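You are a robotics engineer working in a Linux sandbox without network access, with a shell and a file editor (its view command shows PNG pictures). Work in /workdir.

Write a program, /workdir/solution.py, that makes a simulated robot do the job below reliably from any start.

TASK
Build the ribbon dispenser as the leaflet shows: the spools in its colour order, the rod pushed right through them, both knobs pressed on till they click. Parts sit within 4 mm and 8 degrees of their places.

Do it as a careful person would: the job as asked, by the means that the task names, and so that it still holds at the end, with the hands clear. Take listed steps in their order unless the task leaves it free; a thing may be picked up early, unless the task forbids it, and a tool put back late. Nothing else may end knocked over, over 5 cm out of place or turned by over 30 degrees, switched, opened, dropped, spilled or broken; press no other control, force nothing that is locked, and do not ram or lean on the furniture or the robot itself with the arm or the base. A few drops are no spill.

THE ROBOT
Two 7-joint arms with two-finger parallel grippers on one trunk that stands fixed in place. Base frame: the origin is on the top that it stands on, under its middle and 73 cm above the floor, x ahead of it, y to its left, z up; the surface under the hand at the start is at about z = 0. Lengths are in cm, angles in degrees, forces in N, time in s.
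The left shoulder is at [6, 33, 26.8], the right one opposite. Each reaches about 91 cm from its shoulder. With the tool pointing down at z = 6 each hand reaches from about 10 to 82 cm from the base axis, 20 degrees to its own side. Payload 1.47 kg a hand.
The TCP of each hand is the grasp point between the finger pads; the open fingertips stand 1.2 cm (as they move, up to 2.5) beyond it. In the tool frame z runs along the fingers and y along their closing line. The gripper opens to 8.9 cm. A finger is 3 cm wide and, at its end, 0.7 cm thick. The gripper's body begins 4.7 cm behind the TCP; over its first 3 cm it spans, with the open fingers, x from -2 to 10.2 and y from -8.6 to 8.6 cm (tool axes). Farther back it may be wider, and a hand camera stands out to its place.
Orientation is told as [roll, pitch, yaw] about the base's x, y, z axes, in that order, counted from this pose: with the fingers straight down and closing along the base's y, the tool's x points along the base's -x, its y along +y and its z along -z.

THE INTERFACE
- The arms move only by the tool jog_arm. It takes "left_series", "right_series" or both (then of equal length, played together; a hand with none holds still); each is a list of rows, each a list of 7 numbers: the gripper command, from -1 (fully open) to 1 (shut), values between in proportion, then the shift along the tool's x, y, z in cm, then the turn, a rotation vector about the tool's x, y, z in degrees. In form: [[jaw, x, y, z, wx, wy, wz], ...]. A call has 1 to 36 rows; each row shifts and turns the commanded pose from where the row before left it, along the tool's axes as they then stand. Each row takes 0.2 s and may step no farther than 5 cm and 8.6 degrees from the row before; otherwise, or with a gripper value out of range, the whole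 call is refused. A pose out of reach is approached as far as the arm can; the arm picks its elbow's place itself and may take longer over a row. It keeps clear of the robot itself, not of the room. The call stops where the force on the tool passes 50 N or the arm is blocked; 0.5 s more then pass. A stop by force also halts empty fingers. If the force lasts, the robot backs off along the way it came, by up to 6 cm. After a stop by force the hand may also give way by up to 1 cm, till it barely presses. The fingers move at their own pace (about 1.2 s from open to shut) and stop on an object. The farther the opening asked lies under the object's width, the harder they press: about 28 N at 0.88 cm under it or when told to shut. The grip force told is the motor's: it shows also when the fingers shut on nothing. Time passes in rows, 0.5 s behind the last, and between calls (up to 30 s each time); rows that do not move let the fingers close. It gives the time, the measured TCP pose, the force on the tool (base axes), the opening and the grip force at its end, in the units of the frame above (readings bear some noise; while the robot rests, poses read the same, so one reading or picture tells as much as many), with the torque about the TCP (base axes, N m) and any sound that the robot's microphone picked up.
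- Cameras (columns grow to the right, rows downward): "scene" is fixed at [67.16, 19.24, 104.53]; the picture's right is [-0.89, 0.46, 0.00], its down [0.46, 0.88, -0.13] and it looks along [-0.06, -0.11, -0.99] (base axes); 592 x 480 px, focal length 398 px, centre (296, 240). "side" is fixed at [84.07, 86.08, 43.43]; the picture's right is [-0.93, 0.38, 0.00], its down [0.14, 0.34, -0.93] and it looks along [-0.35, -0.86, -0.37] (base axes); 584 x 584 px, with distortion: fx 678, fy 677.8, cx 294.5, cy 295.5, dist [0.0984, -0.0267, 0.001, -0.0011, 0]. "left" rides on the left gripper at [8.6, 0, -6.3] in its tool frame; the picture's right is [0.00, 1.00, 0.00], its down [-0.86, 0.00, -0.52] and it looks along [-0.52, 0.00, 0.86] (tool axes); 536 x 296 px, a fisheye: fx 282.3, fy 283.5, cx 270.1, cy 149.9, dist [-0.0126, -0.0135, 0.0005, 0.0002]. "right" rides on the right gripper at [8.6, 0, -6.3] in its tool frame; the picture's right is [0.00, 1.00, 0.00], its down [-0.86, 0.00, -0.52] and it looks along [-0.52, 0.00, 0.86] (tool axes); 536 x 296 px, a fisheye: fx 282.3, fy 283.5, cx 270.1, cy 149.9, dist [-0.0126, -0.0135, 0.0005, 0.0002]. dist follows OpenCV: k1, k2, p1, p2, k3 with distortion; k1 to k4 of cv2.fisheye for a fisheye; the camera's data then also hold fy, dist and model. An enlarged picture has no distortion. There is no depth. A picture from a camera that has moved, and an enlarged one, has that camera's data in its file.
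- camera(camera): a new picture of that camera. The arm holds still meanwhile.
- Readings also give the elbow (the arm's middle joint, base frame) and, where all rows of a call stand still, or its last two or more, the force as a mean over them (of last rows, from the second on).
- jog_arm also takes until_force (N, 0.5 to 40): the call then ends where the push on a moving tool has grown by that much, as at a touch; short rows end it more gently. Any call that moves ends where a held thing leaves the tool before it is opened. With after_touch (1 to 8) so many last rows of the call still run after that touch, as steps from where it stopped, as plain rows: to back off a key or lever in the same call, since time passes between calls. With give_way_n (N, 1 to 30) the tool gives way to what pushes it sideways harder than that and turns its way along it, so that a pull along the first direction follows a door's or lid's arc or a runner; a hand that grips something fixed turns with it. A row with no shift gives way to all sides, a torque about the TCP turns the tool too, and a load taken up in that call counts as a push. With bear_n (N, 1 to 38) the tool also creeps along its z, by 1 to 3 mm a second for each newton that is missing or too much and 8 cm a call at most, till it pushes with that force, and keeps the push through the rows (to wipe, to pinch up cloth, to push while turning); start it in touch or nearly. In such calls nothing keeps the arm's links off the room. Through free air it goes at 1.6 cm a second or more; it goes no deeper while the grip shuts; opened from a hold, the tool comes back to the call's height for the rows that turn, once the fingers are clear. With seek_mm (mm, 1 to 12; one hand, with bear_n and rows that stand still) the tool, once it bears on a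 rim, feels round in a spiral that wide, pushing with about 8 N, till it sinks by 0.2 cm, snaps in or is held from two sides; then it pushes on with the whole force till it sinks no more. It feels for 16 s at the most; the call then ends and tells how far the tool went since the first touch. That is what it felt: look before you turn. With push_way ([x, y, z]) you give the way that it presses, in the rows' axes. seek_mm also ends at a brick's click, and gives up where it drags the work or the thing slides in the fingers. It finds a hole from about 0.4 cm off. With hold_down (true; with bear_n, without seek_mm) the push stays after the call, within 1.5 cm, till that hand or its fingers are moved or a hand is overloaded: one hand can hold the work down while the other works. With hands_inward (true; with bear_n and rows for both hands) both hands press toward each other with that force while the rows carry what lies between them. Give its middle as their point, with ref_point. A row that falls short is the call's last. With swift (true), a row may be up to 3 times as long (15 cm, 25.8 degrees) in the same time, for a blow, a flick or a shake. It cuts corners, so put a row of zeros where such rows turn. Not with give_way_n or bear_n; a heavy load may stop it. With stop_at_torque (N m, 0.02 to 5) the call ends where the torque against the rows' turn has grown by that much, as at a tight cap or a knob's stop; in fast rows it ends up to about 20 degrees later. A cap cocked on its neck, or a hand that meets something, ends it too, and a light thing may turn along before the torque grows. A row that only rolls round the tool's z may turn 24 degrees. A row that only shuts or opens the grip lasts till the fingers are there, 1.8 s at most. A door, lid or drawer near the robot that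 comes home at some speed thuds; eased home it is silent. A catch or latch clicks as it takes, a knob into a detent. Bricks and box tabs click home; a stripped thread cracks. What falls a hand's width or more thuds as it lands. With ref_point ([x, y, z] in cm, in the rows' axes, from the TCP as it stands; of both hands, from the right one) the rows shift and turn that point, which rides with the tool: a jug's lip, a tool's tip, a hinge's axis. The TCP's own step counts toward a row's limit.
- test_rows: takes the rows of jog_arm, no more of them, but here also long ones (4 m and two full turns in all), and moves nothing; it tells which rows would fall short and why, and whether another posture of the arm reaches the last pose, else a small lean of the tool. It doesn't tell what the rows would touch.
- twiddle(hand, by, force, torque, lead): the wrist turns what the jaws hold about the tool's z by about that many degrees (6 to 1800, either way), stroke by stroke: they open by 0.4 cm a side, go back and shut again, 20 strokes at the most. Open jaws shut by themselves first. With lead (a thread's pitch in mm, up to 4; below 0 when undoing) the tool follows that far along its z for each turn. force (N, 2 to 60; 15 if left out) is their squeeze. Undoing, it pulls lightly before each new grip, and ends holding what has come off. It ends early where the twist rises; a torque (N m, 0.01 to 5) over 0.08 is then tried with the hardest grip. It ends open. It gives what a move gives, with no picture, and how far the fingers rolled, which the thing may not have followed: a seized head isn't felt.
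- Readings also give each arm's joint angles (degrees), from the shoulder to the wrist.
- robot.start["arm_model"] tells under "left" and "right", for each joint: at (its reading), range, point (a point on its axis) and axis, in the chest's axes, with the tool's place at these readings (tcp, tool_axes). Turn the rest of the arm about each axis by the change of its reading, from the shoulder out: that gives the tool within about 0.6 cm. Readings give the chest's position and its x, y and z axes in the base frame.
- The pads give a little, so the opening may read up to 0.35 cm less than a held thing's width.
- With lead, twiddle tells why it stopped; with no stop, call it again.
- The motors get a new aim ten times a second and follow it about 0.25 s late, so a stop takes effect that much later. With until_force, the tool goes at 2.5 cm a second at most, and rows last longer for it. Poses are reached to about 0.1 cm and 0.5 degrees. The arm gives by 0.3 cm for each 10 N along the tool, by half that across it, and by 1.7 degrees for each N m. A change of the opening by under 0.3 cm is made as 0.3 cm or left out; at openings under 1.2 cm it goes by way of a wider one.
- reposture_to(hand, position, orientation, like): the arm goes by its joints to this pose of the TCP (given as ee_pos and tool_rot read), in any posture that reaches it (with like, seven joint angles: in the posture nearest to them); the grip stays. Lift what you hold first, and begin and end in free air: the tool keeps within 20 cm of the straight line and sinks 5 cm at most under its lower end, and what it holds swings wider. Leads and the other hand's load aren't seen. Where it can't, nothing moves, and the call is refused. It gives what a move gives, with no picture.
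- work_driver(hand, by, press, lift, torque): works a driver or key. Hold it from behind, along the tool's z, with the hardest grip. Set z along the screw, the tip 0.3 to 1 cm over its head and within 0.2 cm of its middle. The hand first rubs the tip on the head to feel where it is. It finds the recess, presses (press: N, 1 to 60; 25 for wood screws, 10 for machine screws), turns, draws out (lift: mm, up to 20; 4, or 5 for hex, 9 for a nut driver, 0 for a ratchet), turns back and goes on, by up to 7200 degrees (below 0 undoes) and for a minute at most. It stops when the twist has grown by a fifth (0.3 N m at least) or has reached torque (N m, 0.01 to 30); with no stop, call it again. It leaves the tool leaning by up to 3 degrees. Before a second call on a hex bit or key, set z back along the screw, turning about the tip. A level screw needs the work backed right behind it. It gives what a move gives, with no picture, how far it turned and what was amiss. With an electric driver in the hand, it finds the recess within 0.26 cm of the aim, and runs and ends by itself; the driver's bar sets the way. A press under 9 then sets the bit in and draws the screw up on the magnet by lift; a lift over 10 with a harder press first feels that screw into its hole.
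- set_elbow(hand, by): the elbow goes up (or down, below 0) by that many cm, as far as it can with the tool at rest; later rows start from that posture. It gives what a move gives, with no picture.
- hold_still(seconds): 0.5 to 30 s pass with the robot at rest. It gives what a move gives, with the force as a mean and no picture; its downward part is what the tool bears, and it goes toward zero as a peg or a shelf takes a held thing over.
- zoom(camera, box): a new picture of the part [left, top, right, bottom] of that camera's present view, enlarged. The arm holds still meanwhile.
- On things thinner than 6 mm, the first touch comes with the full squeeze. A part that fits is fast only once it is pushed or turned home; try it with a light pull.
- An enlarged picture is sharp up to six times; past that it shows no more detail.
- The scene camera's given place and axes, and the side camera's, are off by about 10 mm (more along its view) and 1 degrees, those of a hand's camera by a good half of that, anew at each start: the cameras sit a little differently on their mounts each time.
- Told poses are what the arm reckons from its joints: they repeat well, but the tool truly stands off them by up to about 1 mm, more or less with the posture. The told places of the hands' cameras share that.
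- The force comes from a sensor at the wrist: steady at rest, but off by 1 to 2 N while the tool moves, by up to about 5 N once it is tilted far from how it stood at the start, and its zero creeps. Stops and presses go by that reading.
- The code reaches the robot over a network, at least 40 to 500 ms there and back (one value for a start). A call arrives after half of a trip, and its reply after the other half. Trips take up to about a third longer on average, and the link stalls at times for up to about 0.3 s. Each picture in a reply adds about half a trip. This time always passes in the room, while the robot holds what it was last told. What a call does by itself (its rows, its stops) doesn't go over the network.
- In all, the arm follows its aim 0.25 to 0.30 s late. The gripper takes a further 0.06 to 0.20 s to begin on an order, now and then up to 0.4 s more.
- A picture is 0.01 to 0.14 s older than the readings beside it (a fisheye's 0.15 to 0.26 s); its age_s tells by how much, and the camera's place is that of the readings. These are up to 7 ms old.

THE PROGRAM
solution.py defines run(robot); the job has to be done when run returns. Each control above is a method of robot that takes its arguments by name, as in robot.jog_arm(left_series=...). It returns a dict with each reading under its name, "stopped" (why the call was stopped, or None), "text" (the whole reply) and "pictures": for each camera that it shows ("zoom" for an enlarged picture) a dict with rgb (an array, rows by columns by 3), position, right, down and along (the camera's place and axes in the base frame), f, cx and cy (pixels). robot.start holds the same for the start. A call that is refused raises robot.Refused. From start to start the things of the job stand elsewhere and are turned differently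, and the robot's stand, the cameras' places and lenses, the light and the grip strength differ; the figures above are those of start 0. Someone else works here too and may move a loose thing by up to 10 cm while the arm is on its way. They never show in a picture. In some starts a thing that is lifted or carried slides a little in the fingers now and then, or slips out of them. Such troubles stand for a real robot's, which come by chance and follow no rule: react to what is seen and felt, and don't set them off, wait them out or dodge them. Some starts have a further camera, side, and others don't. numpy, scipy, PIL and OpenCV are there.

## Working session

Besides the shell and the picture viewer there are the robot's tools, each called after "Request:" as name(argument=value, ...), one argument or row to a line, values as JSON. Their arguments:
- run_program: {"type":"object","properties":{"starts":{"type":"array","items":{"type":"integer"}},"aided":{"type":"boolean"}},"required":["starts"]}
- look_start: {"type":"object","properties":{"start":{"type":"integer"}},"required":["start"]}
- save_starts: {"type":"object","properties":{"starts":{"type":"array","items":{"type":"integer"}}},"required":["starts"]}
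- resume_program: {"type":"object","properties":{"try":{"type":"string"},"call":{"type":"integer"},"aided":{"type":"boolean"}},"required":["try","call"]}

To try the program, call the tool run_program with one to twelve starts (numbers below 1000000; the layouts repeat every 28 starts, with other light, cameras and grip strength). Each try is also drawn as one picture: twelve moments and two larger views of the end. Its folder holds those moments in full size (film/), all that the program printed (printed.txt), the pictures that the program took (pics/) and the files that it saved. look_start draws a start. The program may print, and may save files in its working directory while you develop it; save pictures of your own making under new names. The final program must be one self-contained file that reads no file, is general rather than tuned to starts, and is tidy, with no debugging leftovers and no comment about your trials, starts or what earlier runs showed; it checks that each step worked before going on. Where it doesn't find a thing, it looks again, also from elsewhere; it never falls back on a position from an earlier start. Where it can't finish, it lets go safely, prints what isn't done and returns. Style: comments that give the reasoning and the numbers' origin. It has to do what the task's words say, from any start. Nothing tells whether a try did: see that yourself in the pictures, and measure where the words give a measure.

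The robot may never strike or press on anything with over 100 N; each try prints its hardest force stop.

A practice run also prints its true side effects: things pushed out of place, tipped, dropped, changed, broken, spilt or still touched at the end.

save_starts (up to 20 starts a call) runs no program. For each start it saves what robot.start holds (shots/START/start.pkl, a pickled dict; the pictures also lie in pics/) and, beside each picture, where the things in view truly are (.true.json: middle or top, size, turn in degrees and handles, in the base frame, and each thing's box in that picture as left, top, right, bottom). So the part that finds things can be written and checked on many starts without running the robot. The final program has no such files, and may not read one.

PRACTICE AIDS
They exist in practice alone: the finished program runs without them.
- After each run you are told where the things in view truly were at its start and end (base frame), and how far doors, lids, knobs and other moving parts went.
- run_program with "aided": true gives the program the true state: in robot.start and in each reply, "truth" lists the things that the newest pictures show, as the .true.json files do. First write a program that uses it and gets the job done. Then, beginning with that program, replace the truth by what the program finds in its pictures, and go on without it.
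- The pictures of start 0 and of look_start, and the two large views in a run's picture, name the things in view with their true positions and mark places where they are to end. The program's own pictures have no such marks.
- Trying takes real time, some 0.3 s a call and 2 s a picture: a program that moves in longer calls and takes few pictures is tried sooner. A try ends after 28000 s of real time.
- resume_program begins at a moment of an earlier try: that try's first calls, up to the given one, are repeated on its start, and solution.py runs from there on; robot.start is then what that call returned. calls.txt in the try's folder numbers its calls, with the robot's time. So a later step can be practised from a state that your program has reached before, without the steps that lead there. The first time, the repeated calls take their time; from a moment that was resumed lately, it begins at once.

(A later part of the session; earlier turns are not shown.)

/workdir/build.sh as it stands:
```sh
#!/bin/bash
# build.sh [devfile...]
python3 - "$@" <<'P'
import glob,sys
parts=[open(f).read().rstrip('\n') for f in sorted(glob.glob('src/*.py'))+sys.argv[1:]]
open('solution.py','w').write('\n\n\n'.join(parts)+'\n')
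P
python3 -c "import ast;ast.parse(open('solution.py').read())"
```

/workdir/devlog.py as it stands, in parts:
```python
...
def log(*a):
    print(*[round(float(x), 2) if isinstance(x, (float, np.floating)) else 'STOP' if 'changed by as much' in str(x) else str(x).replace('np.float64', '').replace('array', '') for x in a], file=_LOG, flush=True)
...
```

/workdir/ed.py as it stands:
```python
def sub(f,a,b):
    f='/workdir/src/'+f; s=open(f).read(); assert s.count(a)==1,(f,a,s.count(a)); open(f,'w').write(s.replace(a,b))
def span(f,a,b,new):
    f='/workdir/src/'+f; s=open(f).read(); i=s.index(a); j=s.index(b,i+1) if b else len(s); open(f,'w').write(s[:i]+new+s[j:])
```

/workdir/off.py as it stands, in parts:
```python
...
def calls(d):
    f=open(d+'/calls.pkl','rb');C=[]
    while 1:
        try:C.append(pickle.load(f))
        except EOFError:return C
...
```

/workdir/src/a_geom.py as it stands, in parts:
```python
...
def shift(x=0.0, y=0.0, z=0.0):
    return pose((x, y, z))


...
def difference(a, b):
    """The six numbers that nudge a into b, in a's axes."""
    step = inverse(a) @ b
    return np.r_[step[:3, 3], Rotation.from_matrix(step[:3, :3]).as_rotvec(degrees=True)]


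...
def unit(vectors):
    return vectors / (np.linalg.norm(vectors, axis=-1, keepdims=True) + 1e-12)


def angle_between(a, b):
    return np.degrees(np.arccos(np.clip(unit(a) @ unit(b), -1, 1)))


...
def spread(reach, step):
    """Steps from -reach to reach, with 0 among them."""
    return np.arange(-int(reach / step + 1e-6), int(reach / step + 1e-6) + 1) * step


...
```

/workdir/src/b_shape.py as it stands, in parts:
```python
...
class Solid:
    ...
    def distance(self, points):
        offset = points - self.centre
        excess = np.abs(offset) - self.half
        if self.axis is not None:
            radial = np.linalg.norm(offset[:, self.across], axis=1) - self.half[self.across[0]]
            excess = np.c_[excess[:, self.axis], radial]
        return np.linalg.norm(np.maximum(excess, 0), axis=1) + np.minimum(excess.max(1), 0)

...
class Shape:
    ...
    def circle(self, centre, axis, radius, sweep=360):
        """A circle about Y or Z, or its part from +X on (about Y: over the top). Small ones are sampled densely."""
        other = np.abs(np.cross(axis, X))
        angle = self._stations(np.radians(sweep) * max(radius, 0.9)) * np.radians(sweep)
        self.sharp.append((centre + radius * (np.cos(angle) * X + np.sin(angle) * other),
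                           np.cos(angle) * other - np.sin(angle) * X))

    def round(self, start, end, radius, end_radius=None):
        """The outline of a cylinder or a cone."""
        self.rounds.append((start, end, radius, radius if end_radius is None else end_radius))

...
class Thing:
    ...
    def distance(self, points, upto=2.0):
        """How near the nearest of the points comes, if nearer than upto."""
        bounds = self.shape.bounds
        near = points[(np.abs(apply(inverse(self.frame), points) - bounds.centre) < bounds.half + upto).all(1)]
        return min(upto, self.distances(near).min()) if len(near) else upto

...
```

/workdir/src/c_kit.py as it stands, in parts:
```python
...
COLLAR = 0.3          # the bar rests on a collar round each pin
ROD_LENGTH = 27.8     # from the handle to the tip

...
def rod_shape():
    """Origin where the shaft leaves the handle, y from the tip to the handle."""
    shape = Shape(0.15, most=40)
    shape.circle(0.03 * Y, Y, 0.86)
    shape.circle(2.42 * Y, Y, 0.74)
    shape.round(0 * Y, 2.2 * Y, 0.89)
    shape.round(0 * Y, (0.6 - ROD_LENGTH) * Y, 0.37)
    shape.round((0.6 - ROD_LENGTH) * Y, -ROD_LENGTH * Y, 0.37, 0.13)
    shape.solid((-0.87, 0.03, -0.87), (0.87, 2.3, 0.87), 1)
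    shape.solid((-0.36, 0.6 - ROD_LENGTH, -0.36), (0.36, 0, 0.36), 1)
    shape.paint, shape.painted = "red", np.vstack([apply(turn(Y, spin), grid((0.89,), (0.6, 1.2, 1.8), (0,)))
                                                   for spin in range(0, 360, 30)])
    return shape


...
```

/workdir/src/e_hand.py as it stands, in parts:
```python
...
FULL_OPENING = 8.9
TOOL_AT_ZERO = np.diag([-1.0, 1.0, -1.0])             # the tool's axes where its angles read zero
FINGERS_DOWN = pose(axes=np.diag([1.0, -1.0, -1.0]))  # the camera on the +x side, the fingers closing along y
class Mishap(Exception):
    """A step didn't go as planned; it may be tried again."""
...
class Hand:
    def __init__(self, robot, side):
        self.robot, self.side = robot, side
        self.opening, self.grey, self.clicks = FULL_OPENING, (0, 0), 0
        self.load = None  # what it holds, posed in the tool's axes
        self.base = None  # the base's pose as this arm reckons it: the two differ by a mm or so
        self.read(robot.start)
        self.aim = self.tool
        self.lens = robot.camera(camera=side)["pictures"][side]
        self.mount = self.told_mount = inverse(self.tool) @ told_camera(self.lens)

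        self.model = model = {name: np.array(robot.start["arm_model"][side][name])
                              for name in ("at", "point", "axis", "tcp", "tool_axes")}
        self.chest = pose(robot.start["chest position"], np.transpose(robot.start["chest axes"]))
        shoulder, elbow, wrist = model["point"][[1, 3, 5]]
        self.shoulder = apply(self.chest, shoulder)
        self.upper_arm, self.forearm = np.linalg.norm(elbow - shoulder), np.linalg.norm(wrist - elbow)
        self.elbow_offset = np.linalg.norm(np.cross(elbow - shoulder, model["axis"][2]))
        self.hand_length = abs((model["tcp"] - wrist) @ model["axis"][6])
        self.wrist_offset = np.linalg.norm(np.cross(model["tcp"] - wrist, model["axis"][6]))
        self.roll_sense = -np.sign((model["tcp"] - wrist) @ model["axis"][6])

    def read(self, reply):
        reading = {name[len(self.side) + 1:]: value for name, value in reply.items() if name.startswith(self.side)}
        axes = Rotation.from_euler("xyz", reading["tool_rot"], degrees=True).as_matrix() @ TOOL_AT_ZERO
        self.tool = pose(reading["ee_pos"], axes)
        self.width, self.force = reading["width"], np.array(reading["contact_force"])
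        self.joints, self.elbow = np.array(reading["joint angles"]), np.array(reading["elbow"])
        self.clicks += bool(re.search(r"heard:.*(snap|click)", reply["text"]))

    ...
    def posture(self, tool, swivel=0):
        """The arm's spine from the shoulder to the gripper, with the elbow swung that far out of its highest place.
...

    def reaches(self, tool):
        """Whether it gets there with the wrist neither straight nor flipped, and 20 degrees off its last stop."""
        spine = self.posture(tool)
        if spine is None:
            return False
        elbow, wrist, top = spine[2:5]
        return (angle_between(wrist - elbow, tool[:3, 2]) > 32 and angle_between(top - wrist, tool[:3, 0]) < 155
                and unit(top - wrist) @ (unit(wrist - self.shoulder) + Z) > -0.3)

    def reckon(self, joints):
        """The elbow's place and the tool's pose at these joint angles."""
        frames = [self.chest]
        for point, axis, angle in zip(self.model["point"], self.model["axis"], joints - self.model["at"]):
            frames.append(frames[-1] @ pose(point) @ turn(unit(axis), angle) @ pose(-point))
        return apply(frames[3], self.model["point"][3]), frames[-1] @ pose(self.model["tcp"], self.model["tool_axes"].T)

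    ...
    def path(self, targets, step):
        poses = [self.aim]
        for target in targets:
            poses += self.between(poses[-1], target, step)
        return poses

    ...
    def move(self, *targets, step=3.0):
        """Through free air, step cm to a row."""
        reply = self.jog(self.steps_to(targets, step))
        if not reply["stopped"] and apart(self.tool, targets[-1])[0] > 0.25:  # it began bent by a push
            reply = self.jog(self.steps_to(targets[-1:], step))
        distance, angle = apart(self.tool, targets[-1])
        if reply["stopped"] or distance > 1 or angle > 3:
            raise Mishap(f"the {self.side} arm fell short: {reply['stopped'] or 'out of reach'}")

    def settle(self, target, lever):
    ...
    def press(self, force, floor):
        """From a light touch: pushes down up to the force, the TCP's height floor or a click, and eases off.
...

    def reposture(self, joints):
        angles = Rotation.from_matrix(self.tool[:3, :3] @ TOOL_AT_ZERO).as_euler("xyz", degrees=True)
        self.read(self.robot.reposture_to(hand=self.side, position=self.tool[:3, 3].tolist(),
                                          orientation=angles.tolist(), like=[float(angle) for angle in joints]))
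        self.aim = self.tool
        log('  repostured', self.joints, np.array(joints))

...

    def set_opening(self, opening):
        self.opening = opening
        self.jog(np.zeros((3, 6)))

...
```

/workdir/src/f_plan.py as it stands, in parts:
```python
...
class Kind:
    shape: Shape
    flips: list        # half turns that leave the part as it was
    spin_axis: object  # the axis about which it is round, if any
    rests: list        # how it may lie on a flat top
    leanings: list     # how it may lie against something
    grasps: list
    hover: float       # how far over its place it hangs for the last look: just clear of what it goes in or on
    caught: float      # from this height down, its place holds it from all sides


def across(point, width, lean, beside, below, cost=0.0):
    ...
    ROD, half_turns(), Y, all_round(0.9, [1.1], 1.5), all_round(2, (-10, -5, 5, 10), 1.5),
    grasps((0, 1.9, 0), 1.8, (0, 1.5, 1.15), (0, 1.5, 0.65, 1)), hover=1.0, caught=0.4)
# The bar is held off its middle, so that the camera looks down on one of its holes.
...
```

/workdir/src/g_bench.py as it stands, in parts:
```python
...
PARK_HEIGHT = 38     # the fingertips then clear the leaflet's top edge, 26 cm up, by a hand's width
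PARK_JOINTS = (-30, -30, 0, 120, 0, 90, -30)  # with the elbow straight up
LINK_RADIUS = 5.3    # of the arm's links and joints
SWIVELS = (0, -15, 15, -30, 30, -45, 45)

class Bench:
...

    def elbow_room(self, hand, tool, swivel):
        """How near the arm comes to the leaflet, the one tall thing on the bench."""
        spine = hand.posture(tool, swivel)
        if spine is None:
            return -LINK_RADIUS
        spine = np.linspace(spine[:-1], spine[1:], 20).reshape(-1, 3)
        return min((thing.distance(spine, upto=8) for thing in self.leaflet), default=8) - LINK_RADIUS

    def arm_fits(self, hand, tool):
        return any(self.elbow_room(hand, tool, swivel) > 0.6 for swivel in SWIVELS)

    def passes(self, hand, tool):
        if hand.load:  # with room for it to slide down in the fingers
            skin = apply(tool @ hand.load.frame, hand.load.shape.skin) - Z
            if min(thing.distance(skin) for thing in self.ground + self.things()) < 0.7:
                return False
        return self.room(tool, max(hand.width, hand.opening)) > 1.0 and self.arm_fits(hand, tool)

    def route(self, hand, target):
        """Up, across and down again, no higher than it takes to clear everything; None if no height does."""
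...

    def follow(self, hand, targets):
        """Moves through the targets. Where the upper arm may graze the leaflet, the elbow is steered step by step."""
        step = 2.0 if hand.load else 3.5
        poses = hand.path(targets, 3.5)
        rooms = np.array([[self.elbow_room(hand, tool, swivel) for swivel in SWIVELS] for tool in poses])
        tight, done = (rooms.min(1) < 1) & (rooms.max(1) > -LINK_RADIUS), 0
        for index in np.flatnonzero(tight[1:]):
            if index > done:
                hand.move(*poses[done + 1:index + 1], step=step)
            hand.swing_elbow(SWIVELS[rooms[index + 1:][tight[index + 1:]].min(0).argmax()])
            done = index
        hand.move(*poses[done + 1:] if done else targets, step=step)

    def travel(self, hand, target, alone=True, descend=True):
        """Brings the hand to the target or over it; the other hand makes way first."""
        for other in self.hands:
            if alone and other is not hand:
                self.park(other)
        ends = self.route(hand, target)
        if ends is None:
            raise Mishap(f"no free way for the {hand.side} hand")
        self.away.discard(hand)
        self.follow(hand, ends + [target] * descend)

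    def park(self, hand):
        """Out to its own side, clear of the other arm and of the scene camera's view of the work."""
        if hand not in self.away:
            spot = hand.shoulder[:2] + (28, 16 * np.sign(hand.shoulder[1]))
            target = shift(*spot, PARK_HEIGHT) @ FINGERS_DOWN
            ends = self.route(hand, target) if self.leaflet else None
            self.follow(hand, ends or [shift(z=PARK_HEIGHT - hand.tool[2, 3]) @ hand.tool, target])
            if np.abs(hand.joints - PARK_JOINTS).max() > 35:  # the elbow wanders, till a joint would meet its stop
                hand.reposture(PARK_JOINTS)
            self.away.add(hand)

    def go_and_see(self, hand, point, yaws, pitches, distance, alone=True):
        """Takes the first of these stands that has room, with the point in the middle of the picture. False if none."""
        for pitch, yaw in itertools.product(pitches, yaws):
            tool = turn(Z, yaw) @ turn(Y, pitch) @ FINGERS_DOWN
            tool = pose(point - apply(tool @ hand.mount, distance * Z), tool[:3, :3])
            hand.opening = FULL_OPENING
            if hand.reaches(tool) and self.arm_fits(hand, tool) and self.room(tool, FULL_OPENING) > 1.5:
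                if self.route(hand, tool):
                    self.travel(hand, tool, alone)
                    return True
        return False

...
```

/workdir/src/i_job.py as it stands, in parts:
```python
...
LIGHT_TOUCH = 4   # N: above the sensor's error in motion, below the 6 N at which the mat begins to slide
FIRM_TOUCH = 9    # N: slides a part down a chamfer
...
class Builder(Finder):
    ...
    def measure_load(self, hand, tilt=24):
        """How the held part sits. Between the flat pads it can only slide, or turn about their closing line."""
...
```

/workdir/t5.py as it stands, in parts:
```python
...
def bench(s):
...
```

```bash
cd /workdir && cat src/i_job.py
```

```text
# --------------------------------------------------------------------------------------------------
# Building
# --------------------------------------------------------------------------------------------------

# Where to aim, in units of what a chamfer takes up: twice straight at the place, then at six points round it.
AIMS = [(0, 0)] * 2 + [(np.cos(angle), np.sin(angle)) for angle in np.radians([90, 270, 30, 210, 150, 330])]
LIGHT_TOUCH = 4   # N: above the sensor's error in motion, below the 6 N at which the mat begins to slide
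FIRM_TOUCH = 9    # N: slides a part down a chamfer
CLICK_FORCE = 43  # N: push fits take up to about 35 N; the arm stops itself at 50
LOCKED_BY = {SPOOLS: RODS, PLATES: RODS, BARS: KNOBS}


class Builder(Finder):

    # ---- Choosing a grasp

    def plan(self, part, goal):
        """The hand, the grasp, and the tool's poses for taking the part and for setting it at the goal; or None."""
        def options(hand, frame, grasp):
            tools = [frame @ grasp.tool for frame in part.alike(frame)]
            return [(angle_between(tool[:3, 2], -Z), hand.lean_and_roll(tool)[1], tool) for tool in tools
                    if tool[2, 2] < -0.5 and hand.reaches(tool)]

        def usable(hand, tool, width, margin):
            if id(tool) not in checked:
                checked[id(tool)] = (
                    self.room(tool, width, part) > 0.1 and self.arm_fits(hand, tool)
                    and all(self.arm_fits(hand, shift(z=up) @ tool @ shift(z=-back)) for up, back in ((5, 0), (0, 5)))
                    and all(self.room(tool @ shift(z=-back), width + margin, part) > 0.1 for back in (0, 1.5, 3, 5)))
            return checked[id(tool)]

        plans, checked = [], {}
        far_end = apply(goal, ROD_LENGTH * Y) if part.kind is RODS else part.point
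        open_side = self.base.frame[:3, :3] @ part.open_side
        for hand, grasp in itertools.product(self.hands, part.kind.grasps):
            # Best are the nearer hand, upright fingers, a wrist far from its stops and a camera with a free view.
            cost = grasp.cost + np.linalg.norm(far_end - hand.shoulder) / 10
            plans += [(cost + (lean0 + lean1) / 10 + abs(roll1 - roll0) / 120 + (max(abs(roll0), abs(roll1)) / 150) ** 4
                       - 0.7 * place[:3, 0] @ open_side, hand, grasp, pick, place)
                      for (lean0, roll0, pick), (lean1, roll1, place)
                      in itertools.product(options(hand, part.frame, grasp), options(hand, goal, grasp))]
        for cost, hand, grasp, pick, place in sorted(plans, key=lambda plan: plan[0]):
            if usable(hand, place, grasp.width, 0.6) and usable(hand, pick, grasp.width, 1.2):
                log('plan', part.name, hand.side, cost, hand.lean_and_roll(pick), hand.lean_and_roll(place), len(plans), len(checked))
                return hand, grasp, pick, place
        return None

    def tool_for(self, hand, part, goal, near):
        """The tool's pose, near the given one, that brings the held part to the goal."""
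        return part.nearest_alike(goal, near @ hand.load.frame) @ inverse(hand.load.frame)

    # ---- Close looks

    def measure(self, hand, part, doubt):
        """The part's exact place, from just over it. One view tells depth poorly: doubt is that of its known height."""
        skin = apply(part.frame, part.shape.skin)
        view = hand.look(surroundings(skin[np.linalg.norm((skin - hand.tool[:3, 3])[:, :2], axis=1) < 11], 0.7))
        fit = best_fit(part.shape, [part.frame], grid(spread(1, 0.1), spread(1, 0.1), spread(doubt, 0.2)), [view],
                       (0.5, 0.5, doubt, 0.3, 0.3, 3), self.things(part), blur=0.08, pivot=pose(part.point))
        log('measure', part.name, fit.quality, fit.point, difference(part.frame, fit.frame))
        if fit.quality < SEEN:
            raise Mishap(f"the {part.name} isn't where it should be")
        part.frame = fit.frame

    def measure_load(self, hand, tilt=24):
        """How the held part sits. Between the flat pads it can only slide, or turn about their closing line."""
        load = hand.load
        view = hand.look(apply(hand.tool, np.vstack([apply(load.frame, load.shape.skin), grid((-1, 5), (-3, 3), (0, 5))])))
        held, pivot = hand.tool @ load.frame, hand.tool @ shift(z=1.5)
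        slack = np.array([0.3, 0.08, 0.3, 0.3, tilt / 8, 0.3])
        fit = Fit(load.shape, held, [view], slack * (1, 1, 0.03, 1, 1, 1), self.things(), 0.15, pivot)
        slid = best_fit(load.shape, [pivot @ turn(Y, angle) @ inverse(pivot) @ held for angle in spread(tilt, 2)],
                        grid(spread(1.5, 0.1), [0], spread(1.5, 0.1)) @ hand.tool[:3, :3].T, [view], slack,
                        self.things(), blur=0.08, pivot=pivot)
        log(' load', fit.quality, difference(pivot, fit.frame @ inverse(held) @ pivot), slid.quality, difference(pivot, slid.frame @ inverse(held) @ pivot), hand.width)
        if slid.quality > fit.quality + (0.02 if apart(slid.frame, fit.frame)[0] > 0.2 else 0.08):
            fit = slid
        if fit.quality < SEEN or not hand.holding:
            raise Mishap("the held part isn't seen between the fingers")
        load.frame = inverse(hand.tool) @ fit.frame
        return view

    def measure_base(self, hand, views, doubt=0.02):
        """The base has play in its cleats and the mat may creep: its place anew, and its heading, in doubt by so much."""
        screens = self.things(self.base) + ([Thing(hand.load.shape, hand.tool @ hand.load.frame)] if hand.load else [])
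        slack, pivot = (0.05, 0.05, 1e-4, 1e-4, 1e-4, doubt), pose(hand.tool[:3, 3])
        fit = Fit(BASE, hand.base, views, slack, screens, 0.07, pivot)
        moved = best_fit(BASE, [pivot @ turn(Z, spin) @ inverse(pivot) @ hand.base for spin in spread(2 * doubt, 0.25)],
                         grid(spread(0.6, 0.04), spread(0.6, 0.04), [0]), views, slack, screens, blur=0.03, pivot=pivot)
        log(' base', fit.quality, fit.count, difference(hand.base, fit.frame)[[0, 1, 5]], moved.quality, difference(hand.base, moved.frame)[[0, 1, 5]])
        if moved.quality > fit.quality + 0.03:
            fit = moved
        if fit.quality > SEEN:
            self.move_base(fit.frame @ inverse(hand.base))
        elif fit.quality < 0.2 and fit.count > 80:
            raise Mishap("the base isn't where it was")

    # ---- Taking and setting down

    def pick(self, hand, part, grasp, tool):
        hand.opening = grasp.width + 1.2
        self.travel(hand, tool @ shift(z=-5))
        before = part.frame
        self.measure(hand, part, 0.02)
        tool = part.nearest_alike(part.frame, before) @ inverse(before) @ tool
        stopped = (hand.feel(tool @ shift(z=-4), tool @ shift(z=-0.6), force=6, step=0.5)
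                   or hand.feel(tool, force=6, step=0.2))
        log(' at', stopped, difference(tool, hand.tool), hand.force)
        if apart(hand.tool, tool)[0] > 0.4:
            raise Mishap(f"the fingers met something on the way to the {part.name}")
        if stopped:  # on the mat
            hand.move(shift(z=0.15) @ hand.tool)
        hand.set_opening(grasp.width - 1.0)
        log(' grip', hand.width, hand.force)
        if not -0.4 < hand.width - grasp.width < 0.2:  # the pads give
            hand.set_opening(grasp.width + 1.2)
            raise Mishap(f"the fingers missed the {part.name}")
        hand.load, part.frame = Thing(part.shape, inverse(hand.tool) @ part.frame), None

    def lift(self, hand, part):
        if hand.feel(shift(z=2.5) @ hand.aim, force=FIRM_TOUCH + 3, step=0.5):
            self.let_go(hand, part)
            raise Mishap(f"the {part.name} is stuck")

    def lower(self, hand, part, seat, place):
        """Sets the held part into its pocket or on to its pins: by sight, and then by feel."""
        def height():
            return part.off(hand.tool @ hand.load.frame, hand.base @ seat)[1]

        up, lever = shift(z=part.kind.hover), part.shape.bounds.half.max()
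        place = self.tool_for(hand, part, hand.base @ seat, place)
        self.travel(hand, shift(z=1.5) @ up @ place)
        for x, y in AIMS:
            if hand.feel(up @ place, force=6, step=0.4):  # it has slid down in the fingers
                hand.move(shift(z=0.7) @ hand.tool)
            self.measure_base(hand, [self.measure_load(hand), hand.look()])
            goal = hand.base @ shift(0.13 * x, 0.13 * y) @ seat @ turn(Z, 0.5 * x * np.sign(y))
            place = self.tool_for(hand, part, goal, place)
            hand.settle(up @ place, lever)
            log(' hover', difference(up @ place, hand.tool))
            touched = hand.feel(shift(z=-0.3 - part.kind.hover) @ hand.aim, force=LIGHT_TOUCH, step=0.15)
            log(' down', touched, height(), difference(place, hand.tool), hand.force)
            if height() > 0.2:
                hand.press(FIRM_TOUCH - LIGHT_TOUCH, floor=place[2, 3] + 0.2)
                self.measure_load(hand)
                log(' pressed', height())
            elif not touched:
                self.measure_load(hand)
            if height() < part.kind.caught:
                return
        raise Mishap(f"the {part.name} doesn't go in")

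    def let_go(self, hand, part):
        part.frame, hand.load = hand.tool @ hand.load.frame, None
        hand.set_opening(hand.width + 0.65)
        hand.move(hand.tool @ shift(z=-5), step=1.0)

    # ---- The rod

    def rod_place(self, base, rod, frame):
        """Where the rod's handle and its tip are, from the mouth of the first hole: y is outward along the axis."""
        return apply(inverse(base @ rod.seat) @ frame, [0 * Y, -ROD_LENGTH * Y])

    def point_rod(self, hand, tip):
        """Notes that the held rod points at this place."""
        hand.load.frame = hand.load.frame @ swing(-Y, apply(inverse(hand.tool @ hand.load.frame), tip))

    def sight_tip(self, hand, rod):
        """The rod's tip is out of its own hand's sight, so the other hand looks how it stands to the first hole."""
        helper, plate = next(other for other in self.hands if other is not hand), self.parts[self.parts.index(rod) - 1]
        tip = helper.base @ inverse(hand.base) @ hand.tool @ hand.load.frame @ shift(y=-ROD_LENGTH)
        views = [helper.look(surroundings(tip[:3, 3] - tip[:3, 1], 2.5))
                 for yaws, pitches in (((30, 15, 45, 150), (20, 5)), ((100, 80, 120, 150), (0, -15)))
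                 if self.go_and_see(helper, tip[:3, 3], self.yaws(*yaws), pitches, 19, alone=False)]
        self.park(helper)
        if len(views) < 2:
            return
        hole = best_fit(PLATE, [helper.base @ plate.seat], grid(*[spread(0.3, 0.06)] * 3), views,
                        (0.1, 0.1, 0.1, 0.3, 0.3, 0.3), self.things(plate), blur=0.05)
        seen = best_fit(ROD_TIP, [tip], grid(spread(1, 0.1), spread(0.5, 0.1), spread(2, 0.1)) @ tip[:3, :3].T, views,
                        (0.2, 0.2, 0.2, 0.1, 0.1, 0.1), self.things(), blur=0.06)
        log(' tip', hole.quality, difference(helper.base @ plate.seat, hole.frame)[:3], seen.quality, difference(tip, seen.frame)[:3])
        for k, view in enumerate(views): save_view(view, [hole, seen], f'tip{self.robot.n}_{k}')
        if min(hole.quality, seen.quality) > SEEN:
            self.point_rod(hand, (hand.base @ plate.seat)[:3, 3] + seen.point - hole.point)

    def thread(self, hand, rod, place):
        """Pushes the rod through the row, a hand's width at a time, till its handle meets the plate."""
        def ends():
            return self.rod_place(hand.base, rod, hand.tool @ hand.load.frame)

        def tool(out, x=0, z=0):
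            """With the handle on the axis and that far out, and the tip that far aside."""
            goal = hand.base @ rod.seat @ shift(y=out) @ swing(-Y, np.array([x, -ROD_LENGTH, z]))
            return self.tool_for(hand, rod, goal, place)

        clear, misses = ROD_LENGTH + 1.2, 0
        handle, tip = ends()
        if not (tip[1] < 0 < handle[1] + 0.5 and np.hypot(tip[0], tip[2]) < 1.5):
            self.lift(hand, rod)
            self.travel(hand, tool(clear + 1))
            hand.move(tool(clear), step=0.3)
        while ends()[0][1] > 0.2:
            self.measure_load(hand, tilt=0.01)  # the gleam on the shaft would feign a tilt
            (_, out, _), tip = ends()
            if tip[1] > 0:
                hand.settle(tool(clear), 10)
                self.sight_tip(hand, rod)
            elif tip[2] < -0.2:  # the holes bear it up
                self.point_rod(hand, apply(hand.base @ rod.seat, (*tip[:2], -0.2)))
            aim = 0.3 * np.array(AIMS[misses % len(AIMS)])
            end, step = (max(out - 8.5, 0.8), 0.2) if out > 1.2 else (-0.1, 0.06)
            blocked = hand.feel(tool(max(out, ends()[0][1]), *aim), tool(end, *aim), force=LIGHT_TOUCH + misses / 4, step=step)
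            log(' push', blocked, ends().round(2).tolist(), hand.force)
            if blocked and ends()[0][1] > 0.2:
                misses += 1
                hand.move(hand.tool @ hand.load.frame @ shift(y=1) @ inverse(hand.load.frame), step=0.3)
                if misses > 12:
                    raise Mishap("the rod doesn't go through")

    # ---- One part from its place to its seat

    def carry(self, part):
        """To its seat or, where no grasp serves both places, to a free place from which it can be taken anew."""
        if any(other.done and other.kind is LOCKED_BY.get(part.kind) for other in self.parts):
            raise Lost(f"the {part.name} sits askew and is locked in")
        for seat in [part.seat, *self.free_places(part)]:
            if plan := self.plan(part, self.base.frame @ seat):
                hand, grasp, tool, place = plan
                self.pick(hand, part, grasp, tool)
                if part.kind is RODS and seat is part.seat:
                    self.thread(hand, part, place)
                else:
                    self.lift(hand, part)
                    self.lower(hand, part, seat, place)
                self.let_go(hand, part)
                part.frame = part.nearest_alike(hand.base @ seat, part.frame)
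                return self.measure(hand, part, part.kind.caught)
        raise Mishap(f"no grasp for the {part.name}")

    def free_places(self, part):
        """Where parts of its kind lay at first and none lies now."""
        kin = [other for other in self.parts if other.kind is part.kind]
        taken = [other.point for other in kin if other.frame is not None]
        return [other.home for other in sorted(kin, key=lambda other: other is not part) if other.home is not None
                and all(np.linalg.norm((self.base.frame @ other.home)[:3, 3] - point) > 1.5 for point in taken)]

    def caught(self, part):
        """Whether it stands in its seat, though perhaps not all the way down."""
        beside, over = part.off(part.frame, self.base.frame @ part.seat)
        log(' off', part.name, beside, over)
        return beside < 0.35 and over < part.kind.caught + 0.1

    def press_home(self, part, force):
        """With shut fingers on its top; their height tells whether it is down."""
        hand = self.nearest_hand(part.point)
        top = apply(hand.base @ part.seat, part.shape.painted.mean(0) * (1, 1, 0)
                    + (part.shape.bounds.centre + part.shape.bounds.half) * Z)
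        tools = [pose(top + fingertip(0) * Z) @ turn(Z, yaw) @ FINGERS_DOWN for yaw in self.yaws(0, 180)]
        tool = min(filter(hand.reaches, tools), key=lambda tool: abs(hand.lean_and_roll(tool)[1]), default=tools[0])
        hand.opening = 0
        self.travel(hand, shift(z=2.5) @ tool)
        hand.set_opening(0)
        hand.feel(shift(z=-0.5) @ tool, force=LIGHT_TOUCH, step=0.2)
        log(' top', hand.tool[2, 3] - tool[2, 3], hand.force)
        if hand.tool[2, 3] < tool[2, 3] + part.kind.caught + 0.1:
            hand.press(force - LIGHT_TOUCH, floor=tool[2, 3] - 0.5)
        over = hand.tool[2, 3] - tool[2, 3]
        log(' top', over, hand.clicks)
        hand.move(shift(z=4) @ tool, step=1.0)
        if abs(over) > 0.3:
            raise Mishap(f"the {part.name} isn't home")

    def install(self, part, sure=True):
        clicks = sum(hand.clicks for hand in self.hands)
        for attempt in range(7):
            log('==', part.name, attempt, 'call', self.robot.n, 't', self.robot.t)
            try:
                if not sure or part.frame is None:
                    self.locate(part)
                if not self.caught(part):
                    self.carry(part)
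                if not self.caught(part):
                    raise Mishap(f"the {part.name} isn't in its place yet")
                if part.kind is KNOBS:
                    self.press_home(part, CLICK_FORCE)
                    if sum(hand.clicks for hand in self.hands) == clicks:
                        self.press_home(part, CLICK_FORCE + 3)
                elif part.kind is BARS or part.off(part.frame, self.base.frame @ part.seat)[1] > 0.25:
                    self.press_home(part, FIRM_TOUCH + 3 * attempt)
                part.frame, part.done = self.base.frame @ part.seat, True
                return
            except (Mishap, self.robot.Refused) as mishap:
                log('MISHAP', mishap, self.robot.n)
                print(f"{part.name}: {mishap}")
                self.free_hands(part)
                sure = False
        raise Lost(f"the {part.name} can't be put in its place")

    def free_hands(self, part):
        """After a mishap: sets down what is still held, and rises out of the work."""
        for hand in self.hands:
            with contextlib.suppress(Mishap, self.robot.Refused):
                if hand.load and hand.holding and part.kind is not RODS:
                    self.lift(hand, part)
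                    for seat in self.free_places(part)[:1]:
                        self.lower(hand, part, seat, hand.tool)
            with contextlib.suppress(Mishap, self.robot.Refused):
                if hand.load and hand.holding:
                    hand.feel(shift(z=-hand.tool[2, 3]) @ hand.tool, force=LIGHT_TOUCH)
            with contextlib.suppress(Mishap, self.robot.Refused):
                if hand.load:
                    self.let_go(hand, part)
                elif hand not in self.away:
                    hand.move(hand.tool @ shift(z=-4), step=1.0)

    # ---- The whole job

    def inspect(self, parts):
        """Looks along the base, takes its pose anew, and gives those of the parts that aren't seen in their seats."""
        hand, views = self.nearest_hand(apply(self.base.frame, ROD_LENGTH * Y)), []
        for y, yaw in ((-9, -35), (0, 0), (9, 35)):
            spot = apply(hand.base, (2, y, 1))
            if self.go_and_see(hand, spot, self.yaws(yaw, 0, -70, -110), (0, -20), 22):
                views.append(hand.look(apply(hand.base, grid((-4, 7), (y - 7, y + 7), [1]))))
        self.measure_base(hand, views, doubt=0.5)
        doubtful = []
        for part in parts:
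            goal = hand.base @ part.seat
            fit = Fit(part.shape, goal, views, (0.2, 0.2, 0.2, 1, 1, 1), self.things(part))
            log(' inspect', part.name, fit.quality, fit.count, part.off(fit.frame, goal))
            if fit.quality < SEEN or max(part.off(fit.frame, goal)) > 0.3:
                doubtful.append(part)
        return doubtful

    def build(self):
        """In the leaflet's order, with a look at the work before the rod, after it, and at the end."""
        rod = next(index for index, part in enumerate(self.parts) if part.kind is RODS)
        for stage in (self.parts[:rod], [self.parts[rod]], self.parts):
            for part in stage:
                if not part.done:
                    self.install(part)
            for part in self.inspect(stage):
                part.done = False
                self.install(part, sure=False)


def run(robot):
    robot = Spy(robot)
    builder = Builder(robot)
    try:
        builder.take_stock()
        builder.build()
    except (Lost, Mishap, robot.Refused) as trouble:
        print(f"Stopped: {trouble}")
    for hand in builder.hands:
        with contextlib.suppress(Mishap, robot.Refused):
            builder.park(hand)
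    left = [part.name for part in builder.parts if not part.done] if builder.parts else ["all of it"]
    print(f"Not done: {', '.join(left)}." if left else "The dispenser is built.")
    log('END', robot.n, robot.t, [h.clicks for h in builder.hands])
```

```bash
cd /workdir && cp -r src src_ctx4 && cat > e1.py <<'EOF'
from ed import *
# ---- rod
sub('c_kit.py', 'ROD_LENGTH = 27.8 ', 'ROD_LENGTH = 27.9 ')
sub('c_kit.py', '''    shape.circle(0.03 * Y, Y, 0.86)
    shape.circle(2.42 * Y, Y, 0.74)''', '''    shape.circle(0.1 * Y, Y, 0.86)
    shape.circle(2.45 * Y, Y, 0.74)''')
sub('i_job.py', '''            self.measure_load(hand, tilt=0.01)  # the gleam on the shaft would feign a tilt
''', '''            if ends()[0][1] > 2.5:  # nearer, the plate hides the handle
                self.measure_load(hand, tilt=0.01)  # the gleam on the shaft would feign a tilt
''')
sub('i_job.py', 'else (-0.1, 0.06)', 'else (-0.25, 0.06)')
sub('f_plan.py', '''    caught: float      # from this height down, its place holds it from all sides
''', '''    caught: float      # from this height down, its place holds it from all sides
    play: float = 0.35  # how far beside its place it may then be seen
''')
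sub('f_plan.py', 'hover=1.0, caught=0.4)', 'hover=1.0, caught=0.4, play=0.25)')
sub('i_job.py', 'return beside < 0.35 and', 'return beside < part.kind.play and')
# ---- press
sub('i_job.py', 'hand.press(FIRM_TOUCH - LIGHT_TOUCH, floor', 'hand.press(FIRM_TOUCH, floor')
sub('i_job.py', 'hand.press(force - LIGHT_TOUCH, floor', 'hand.press(force, floor')
sub('i_job.py', 'CLICK_FORCE = 43', 'CLICK_FORCE = 42')
# ---- elbow
span('e_hand.py', '    def reaches(self, tool):', '    def reckon(', '''    def lean_back(self, spine):
        """How far the upper arm stands out behind the shoulder, where a wall may be."""
        return (spine[0] - spine[1]) @ unit((spine[3] - spine[0]) * (1, 1, 0))

    def reaches(self, tool):
        """Whether it gets there with the wrist neither straight nor flipped, and 20 degrees off its last stop."""
        spine = self.posture(tool)
        if spine is None or self.lean_back(spine) > 12:
            return False
        elbow, wrist, top = spine[2:5]
        return (angle_between(wrist - elbow, tool[:3, 2]) > 32 and angle_between(top - wrist, tool[:3, 0]) < 155
                and unit(top - wrist) @ (unit(wrist - self.shoulder) + Z) > -0.3)

''')
span('e_hand.py', '    def reposture(self, joints):', '    def set_opening(', '''    def reposture(self, miss):
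        """With the tool at rest, to the posture near by that brings miss(joints, elbow) nearest to zero."""
        def misses(joints):
            elbow, tool = self.reckon(joints)
            return np.r_[difference(self.tool, tool), miss(joints, elbow)]

        angles = Rotation.from_matrix(self.tool[:3, :3] @ TOOL_AT_ZERO).as_euler("xyz", degrees=True)
        before = self.joints
        self.read(self.robot.reposture_to(hand=self.side, position=self.tool[:3, 3].tolist(), orientation=angles.tolist(),
                                          like=least_squares(misses, self.joints).x.tolist()))
        self.aim = self.tool
        log('  repostured', self.side, before, self.joints, self.elbow)

    def swing_elbow(self, swivel):
        """In short stages, since the joints' straight way leads the tool astray."""
        for _ in range(5):
            spine = self.posture(self.tool, swivel)
            if spine is None or np.linalg.norm(spine[2] - self.elbow) < 2.5:
                break
            stage = self.elbow + unit(spine[2] - self.elbow) * min(6, np.linalg.norm(spine[2] - self.elbow))
            self.reposture(lambda joints, elbow: 0.2 * (elbow - stage))

    def untwist(self):
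        """Takes the roll out of the upper arm, in stages as well; not where that would lean it back."""
        spine = self.posture(self.tool)
        if abs(self.joints[2]) > 20 and spine is not None and self.lean_back(spine) < 7:
            for roll in np.linspace(self.joints[2], 0, int(abs(self.joints[2]) / 28) + 2)[1:]:
                self.reposture(lambda joints, elbow: 0.05 * (joints[2] - roll))

''')
sub('g_bench.py', '''PARK_JOINTS = (-30, -30, 0, 120, 0, 90, -30)  # with the elbow straight up
''', '')
span('g_bench.py', '    def follow(self, hand, targets):', '    def travel(', '''    def follow(self, hand, targets):
        """Moves through the targets in stretches, between which the elbow is put in order.

        Left to itself it wanders, in the end to the wall behind. So it is kept straight up or, where the upper
        arm may graze the leaflet, steered step by step.
        """
        poses, done = hand.path(targets, 3.5), 0
        rooms = np.array([[min(self.elbow_room(hand, tool, swivel), 1.5) for swivel in SWIVELS] for tool in poses])
        tight = (rooms.min(1) < 1) & (rooms.max(1) > -LINK_RADIUS)
        for index, steer in enumerate([*tight[1:], False]):
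            if index > done and (steer or index in (done + 9, len(poses) - 1)):
                hand.move(*poses[done + 1:index + 1], step=2.0 if hand.load else 3.6)
                done = index
            if steer:
                ahead = rooms[index + 1:][tight[index + 1:]].min(0)
                hand.swing_elbow(SWIVELS[np.minimum(ahead, rooms[index]).argmax()])
            elif index == done and not tight[index] and self.passes(hand, hand.tool):
                hand.untwist()

''')
span('g_bench.py', '    def park(self, hand):', '    def go_and_see(', '''    def park(self, hand):
        """Out to its own side, clear of the other arm and of the scene camera's view, with the upper arm upright."""
        if hand not in self.away:
            spot = hand.shoulder[:2] + (42, 17 * np.sign(hand.shoulder[1]))
            target = shift(*spot, PARK_HEIGHT) @ FINGERS_DOWN
            ends = self.route(hand, target) if self.leaflet else None
            self.follow(hand, ends or [shift(z=PARK_HEIGHT - hand.tool[2, 3]) @ hand.tool, target])
            self.away.add(hand)

''')
sub('e_hand.py', '''        if reply["stopped"] or distance > 1 or angle > 3:
            raise Mishap(f"the {self.side} arm fell short: {reply['stopped'] or 'out of reach'}")
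''', '''        self.bumps += bool(reply["stopped"] and not self.load)
        if reply["stopped"] or distance > 1 or angle > 3:
            trouble = Lost if self.bumps > 2 else Mishap  # something unseen stands in the way
            raise trouble(f"the {self.side} arm fell short: {reply['stopped'] or 'out of reach'}")
''')
sub('e_hand.py', 'self.opening, self.grey, self.clicks = FULL_OPENING, (0, 0), 0', 'self.opening, self.grey, self.clicks, self.bumps = FULL_OPENING, (0, 0), 0, 0')
EOF
python3 e1.py && ./build.sh devlog.py && cat t5.py && cat an3.py && ls runs | tail -8
```

```text
# offline planner test
exec(open('t4.py').read().split("if __name__")[0])
class Fake:
    def __init__(s,n): s.start=pickle.load(open(f'shots/{n}/start.pkl','rb'))
    def camera(s,camera): return s.start
def bench(s):
    b=Builder(Fake(s)); B,T=true_base(s); b.base.frame=B; b.ground=[Thing(MAT,B),Thing(TABLE,B)]
    p=b.robot.start['pictures']['scene']; v=View(p,told_camera(p))
    for d in glob.glob(f'runs/01[45]_start{s}'):
        p=loadpic(sorted(j for j in glob.glob(d+'/pics/*scene.json'))[1]); v=View(p,told_camera(p))
    l=find_leaflet(v)
    if l: b.set_leaflet(B@inverse(find_base(v).frame)@l.frame)
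    else: print('no leaflet')
    for h in b.hands: h.base=B
    b.parts=parts_in_order(list(RIBBONS)); used=set()
    for p in b.parts:
        key,off={SPOOLS:(p.paint+' ribbon',(0,0,0)),PLATES:('plate',(0,0,.1)),RODS:('rod',(0,-12.75,0)),BARS:('bar',(0,0,0)),KNOBS:('knob',(0,0,.9))}[p.kind]
        T0=json.load(open('shots/0/pics/000_scene.true.json'))['things'];B0=true_base(0)[0]
        i,t=[(i,t) for i,t in enumerate(T0) if key in t['name'] and i not in used][0];used.add(i)
        p.home=inverse(B0)@pose(np.subtract(t['centre'],off));p.frame=B@p.home
    b.holders=[Thing(h.shape,B@shift(x,y,-2.2)) for h,x,y in ((RACK,16.3,-27),(RACK,16.3,27),(PLATE_STAND,3,-27),(ROD_RESTS,12.9,-1.2))]
    return b
if __name__=='__main__':
  for s in map(int,sys.argv[1:]):
    b=bench(s);print('start',s)
    def log(*a): print(a[1],a[2],'%.1f'%a[3],a[4][0][:2].round(),round(a[4][1]),a[5][0][:2].round(),round(a[5][1]),a[6:],end=' ')
    for p in b.parts:
        t=time.time();r=b.plan(p,b.base.frame@p.seat);p.frame=b.base.frame@p.seat
        if r: print('elbow',[round(max(b.elbow_room(r[0],x,w) for w in SWIVELS),1).item() if b.leaflet and max(b.elbow_room(r[0],x,w) for w in SWIVELS)<2.69 else '-' for x in r[2:]],'%.0fs'%(time.time()-t))
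        else: print(p.name,'NONE')
exec(open('an2.py').read().split("if __name__")[0])
d,s=sys.argv[1:3]
for a in sys.argv[3:]:
    lo,hi=map(int,a.split('-'))
    for n,name,k,r in calls(d):
        if lo<=n<=hi and (s+'_series' in k or k.get('hand')==s): print(n,name[:4],len(k.get(s+'_series',[])),*[np.round(r[s+x]).astype(int) for x in ('_ee_pos','_tool_rot','_joint angles','_elbow')],'STOP' if r['stopped'] else '')
015_start20
015_start21
015_start22
015_start23
016_start5
017_start1009
017_start1011
017_start1013
```

```bash
cd /workdir && ls runs/017_start1011 runs/017_start1009; cat runs/017_start1011/printed.txt | tail; grep -n "repostured" runs/017_start1011/log.txt | head -40; grep -n "#" runs/017_start1011/log.txt | head -30
```

```text
runs/017_start1009:
calls.pkl
calls.txt
film
film.png
log.txt
pics
printed.txt
solution.py
tip362_0.jpg
tip362_1.jpg

runs/017_start1011:
calls.pkl
calls.txt
film
film.png
log.txt
pics
printed.txt
solution.py
tip387_0.jpg
tip387_1.jpg
pink spool: the right arm fell short: stopped in row 4 (right hand): the arm was blocked (forearm on something outside); the commanded pose is now the measured one
rod: the held part isn't seen between the fingers
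rod: the held part isn't seen between the fingers
rod: the right arm fell short: stopped in row 11 (right hand): the arm was blocked (upper arm on something outside); the commanded pose is now the measured one
rod: the right arm fell short: stopped in row 14 (right hand): the arm was blocked; the commanded pose is now the measured one
rod: the right arm fell short: stopped in row 14 (right hand): the arm was blocked (forearm on something outside); the commanded pose is now the measured one
rod: the right arm fell short: stopped in row 14 (right hand): the arm was blocked (forearm on something outside); the commanded pose is now the measured one
rod: the right arm fell short: stopped in row 14 (right hand): the arm was blocked (forearm on something outside); the commanded pose is now the measured one
Stopped: the rod can't be put in its place
Not done: rod, guide bar, first knob, second knob.
38:  repostured [  13.    48.2  -13.5   69.8   18.9   57.4 -125.1] [  14.39   48.66  -15.96   69.34   21.09   58.23 -126.26]
63:  repostured [ 20.7  49.7 -20.   72.3  -7.2  44.6  32. ] [ 20.88  49.82 -20.38  72.19  -6.79  44.63  31.59]
67:  repostured [  7.8  61.   -2.8  47.1 -25.3  55.2  63.7] [  7.74  60.85  -2.56  47.47 -25.84  55.16  63.82]
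89:  repostured [  16.6   49.7  -14.1   63.7   11.3   68.  -131.6] [  18.23   50.    -16.82   63.77   13.44   68.03 -132.66]
90:  repostured [  26.5   53.4  -32.4   62.7   26.8   71.  -138.4] [  28.21   54.19  -35.78   62.85   29.78   71.48 -139.68]
103:  repostured [-29.3 -29.1  -0.2 119.1  -0.2  90.3 -29.4] [-30 -30   0 120   0  90 -30]
116:  repostured [ 17.9  51.  -21.3  63.1 -20.8  39.4  67.4] [ 17.7   50.86 -20.99  63.22 -21.1   39.52  67.65]
120:  repostured [ 24.   74.2 -44.6  52.4  14.1  33.4  56. ] [ 24.34  74.45 -45.5   52.63  15.68  33.29  55.17]
121:  repostured [  6.8  61.7  -6.6  51.3 -35.   40.8  74. ] [  7.11  61.67  -7.05  51.45 -34.87  40.82  73.84]
153:  repostured [-29.3 -29.   -0.2 119.   -0.3  89.9 -29.8] [-30 -30   0 120   0  90 -30]
195:  repostured [-29.1 -29.2  -0.3 119.2  -0.3  89.7 -29.3] [-30 -30   0 120   0  90 -30]
198:  repostured [  11.4   48.7   -1.2   68.3  -31.3   49.4 -106.7] [  11.83   48.73   -1.87   68.32  -30.92   49.34 -106.83]
257:  repostured [ 17.4  58.9 -46.2  59.9  40.3  75.   14.5] [ 18.64  60.14 -49.28  59.71  42.85  76.1   13.44]
131:   #222 jog_arm the right forearm leant on something, up to 93 N / hardest press of base, trunk or arm so far: 92 N / stops so far: 1 / stopped in row 12 (right hand): the arm was blocked (forearm on something outside); the commanded pose is now the measured one
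133:   #223 jog_arm hardest press of base, trunk or arm so far: 92 N / stops so far: 1
135:   #224 jog_arm the right forearm leant on something, up to 72 N / hardest press of base, trunk or arm so far: 92 N / stops so far: 2 / stopped in row 4 (right hand): the arm was blocked (forearm on something outside); the commanded pose is now the measured one
137:   #225 jog_arm hardest press of base, trunk or arm so far: 92 N / stops so far: 2
139:   #226 jog_arm the right forearm leant on something, up to 31 N / hardest press of base, trunk or arm so far: 92 N / stops so far: 3 / stopped in row 4 (right hand): the arm was blocked; the commanded pose is now the measured one
141:   #227 jog_arm the right forearm leant on something, up to 8 N / hardest press of base, trunk or arm so far: 92 N / stops so far: 3
143:   #228 jog_arm the right forearm leant on something, up to 32 N / hardest press of base, trunk or arm so far: 92 N / stops so far: 4 / stopped in row 4 (right hand): the arm was blocked (forearm on something outside); the commanded pose is now the measured one
145:   #229 jog_arm hardest press of base, trunk or arm so far: 92 N / stops so far: 4
147:   #230 jog_arm the right forearm leant on something, up to 56 N / hardest press of base, trunk or arm so far: 92 N / stops so far: 5 / stopped in row 4 (right hand): the arm was blocked (forearm on something outside); the commanded pose is now the measured one
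149:   #231 jog_arm hardest press of base, trunk or arm so far: 92 N / stops so far: 5
151:   #232 jog_arm hardest press of base, trunk or arm so far: 92 N / stops so far: 5
152:   #233 reposture_to hardest press of base, trunk or arm so far: 92 N / stops so far: 5
156:   #244 jog_arm hardest press of base, trunk or arm so far: 92 N / stops so far: 5
157:   #245 hold_still hardest press of base, trunk or arm so far: 92 N / stops so far: 5
158:   #247 jog_arm hardest press of base, trunk or arm so far: 92 N / stops so far: 5
159:   #248 hold_still hardest press of base, trunk or arm so far: 92 N / stops so far: 5
160:   #250 jog_arm hardest press of base, trunk or arm so far: 92 N / stops so far: 5
161:   #251 hold_still hardest press of base, trunk or arm so far: 92 N / stops so far: 5
165:   #253 jog_arm hardest press of base, trunk or arm so far: 92 N / stops so far: 5
166:   #254 hold_still hardest press of base, trunk or arm so far: 92 N / stops so far: 5
168:   #256 jog_arm hardest press of base, trunk or arm so far: 92 N / stops so far: 5
169:   #257 jog_arm hardest press of base, trunk or arm so far: 92 N / stops so far: 5
171:   #258 jog_arm hardest press of base, trunk or arm so far: 92 N / stops so far: 5
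173:   #259 jog_arm hardest press of base, trunk or arm so far: 92 N / stops so far: 5
174:   #260 jog_arm hardest press of base, trunk or arm so far: 92 N / stops so far: 5
175:   #261 jog_arm hardest press of base, trunk or arm so far: 92 N / stops so far: 5
176:   #262 hold_still hardest press of base, trunk or arm so far: 92 N / stops so far: 5
178:   #264 hold_still hardest press of base, trunk or arm so far: 92 N / stops so far: 5
180:   #266 jog_arm hardest press of base, trunk or arm so far: 92 N / stops so far: 5
182:   #267 jog_arm hardest press of base, trunk or arm so far: 92 N / stops so far: 5
```

```bash
cd /workdir && cat > e2.py <<'EOF'
from ed import *
sub('g_bench.py', 'SWIVELS = (0, -15, 15, -30, 30, -45, 45)', 'SWIVELS = spread(45, 15)  # of the elbow, out of its highest place')
span('g_bench.py', '    def elbow_room(self', '    def passes(', '''    def elbow_room(self, hand, tool, swivel):
        """How near the arm comes to the leaflet, the one tall thing on the bench; 2 cm are ample."""
        spine = hand.posture(tool, swivel)
        if spine is None:
            return -LINK_RADIUS
        spine = np.linspace(spine[:-1], spine[1:], 20).reshape(-1, 3)
        return min((thing.distance(spine, LINK_RADIUS + 2) - LINK_RADIUS for thing in self.leaflet), default=2)

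    def arm_fits(self, hand, tool):
        return any(self.elbow_room(hand, tool, swivel) > 0.6 for swivel in sorted(SWIVELS, key=abs))

''')
span('g_bench.py', '    def follow(self, hand, targets):', '    def travel(', '''    def follow(self, hand, targets):
        """Moves through the targets in stretches, between which the elbow is put in order.

        Left to itself it wanders, in the end to the wall behind. So it is kept straight up or, where the upper
        arm may graze the leaflet, steered step by step.
        """
        poses, done = hand.path(targets, 3.5), 0
        rooms = np.array([[self.elbow_room(hand, tool, swivel) for swivel in SWIVELS] for tool in poses])
        tight = (rooms.min(1) < 1) & (rooms.max(1) > -LINK_RADIUS)
        for index, steer in enumerate([*tight[1:], False]):
            if index > done and (steer or index in (done + 9, len(poses) - 1)):
                hand.move(*poses[done + 1:index + 1], step=2.0 if hand.load else 3.6)
                done = index
            if steer:
                self.steer_elbow(hand, rooms[index], rooms[index + 1:][tight[index + 1:]].min(0))
            elif index == done and not tight[index] and self.passes(hand, hand.tool):
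                hand.untwist()

    def steer_elbow(self, hand, here, ahead):
        """To the swivel with the most room, both ahead and on the elbow's way to it; of equal ones a near, small one."""
        now = hand.swivel()
        on_the_way = [here[(SWIVELS - now) * (SWIVELS - swivel) <= 0].min() for swivel in SWIVELS]
        hand.swing_elbow(SWIVELS[np.argmax(np.minimum(ahead, on_the_way) - (abs(SWIVELS - now) + 2 * abs(SWIVELS)) / 600)])

''')
span('e_hand.py', '    def lean_back(self', '    def reaches(', '''    def swivel(self):
        """How far the elbow now stands out of its highest place."""
        spines = {swivel: self.posture(self.tool, swivel) for swivel in range(-90, 91, 5)}
        return min(spines, key=lambda swivel: abs(swivel) if spines[swivel] is None
                   else np.linalg.norm(spines[swivel][2] - self.elbow))

    def lean_back(self, spine):
        """How far the upper arm stands out behind the shoulder, where a wall may be."""
        return (self.shoulder - spine[1]) @ unit((spine[3] - self.shoulder) * (1, 1, 0))

''')
span('e_hand.py', '    def swing_elbow(self', '    def untwist(', '''    def swing_elbow(self, swivel):
        """In short stages, since the joints' straight way leads the tool astray."""
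        now = self.swivel()
        if abs(swivel - now) > 5 and self.posture(self.tool) is not None:
            stages = np.linspace(now, swivel, int(abs(swivel - now) / 21) + 2)[1:]
            for spine in [self.posture(self.tool, stage) for stage in stages]:
                if spine is not None:
                    self.reposture(lambda joints, elbow: 0.2 * (elbow - spine[2]))

''')
EOF
python3 e2.py && ./build.sh devlog.py && cat > t6.py <<'EOF'
exec(open('t5.py').read().split("if __name__")[0])
b=bench(3); h=b.hands[1]
for n,name,k,r in calls('runs/017_start1011'):
    if n<225 and ('right_series' in k or k.get('hand')=='right'):
        h.read(r); s=h.swivel(); sp=h.posture(h.tool,s)
        rooms=[round(float(b.elbow_room(h,h.tool,w)),1) for w in SWIVELS]
        if min(rooms)<1: print(n,name[:3],h.joints.round()[:3],s,np.linalg.norm(sp[2]-h.elbow).round(1),round(b.elbow_room(h,h.tool,s),1),rooms, round(h.lean_back(sp),1))
EOF
python3 t6.py 2>&1 | tail -70
```

```text
Traceback (most recent call last):
  File "/workdir/t6.py", line 1, in <module>
    exec(open('t5.py').read().split("if __name__")[0])
    ~~~~^^^^^^^^^^^^^^^^^^^^^^^^^^^^^^^^^^^^^^^^^^^^^^
  File "<string>", line 2
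    exec(open('t4.py').read().split("
                                    ^
SyntaxError: unterminated string literal (detected at line 2)
```

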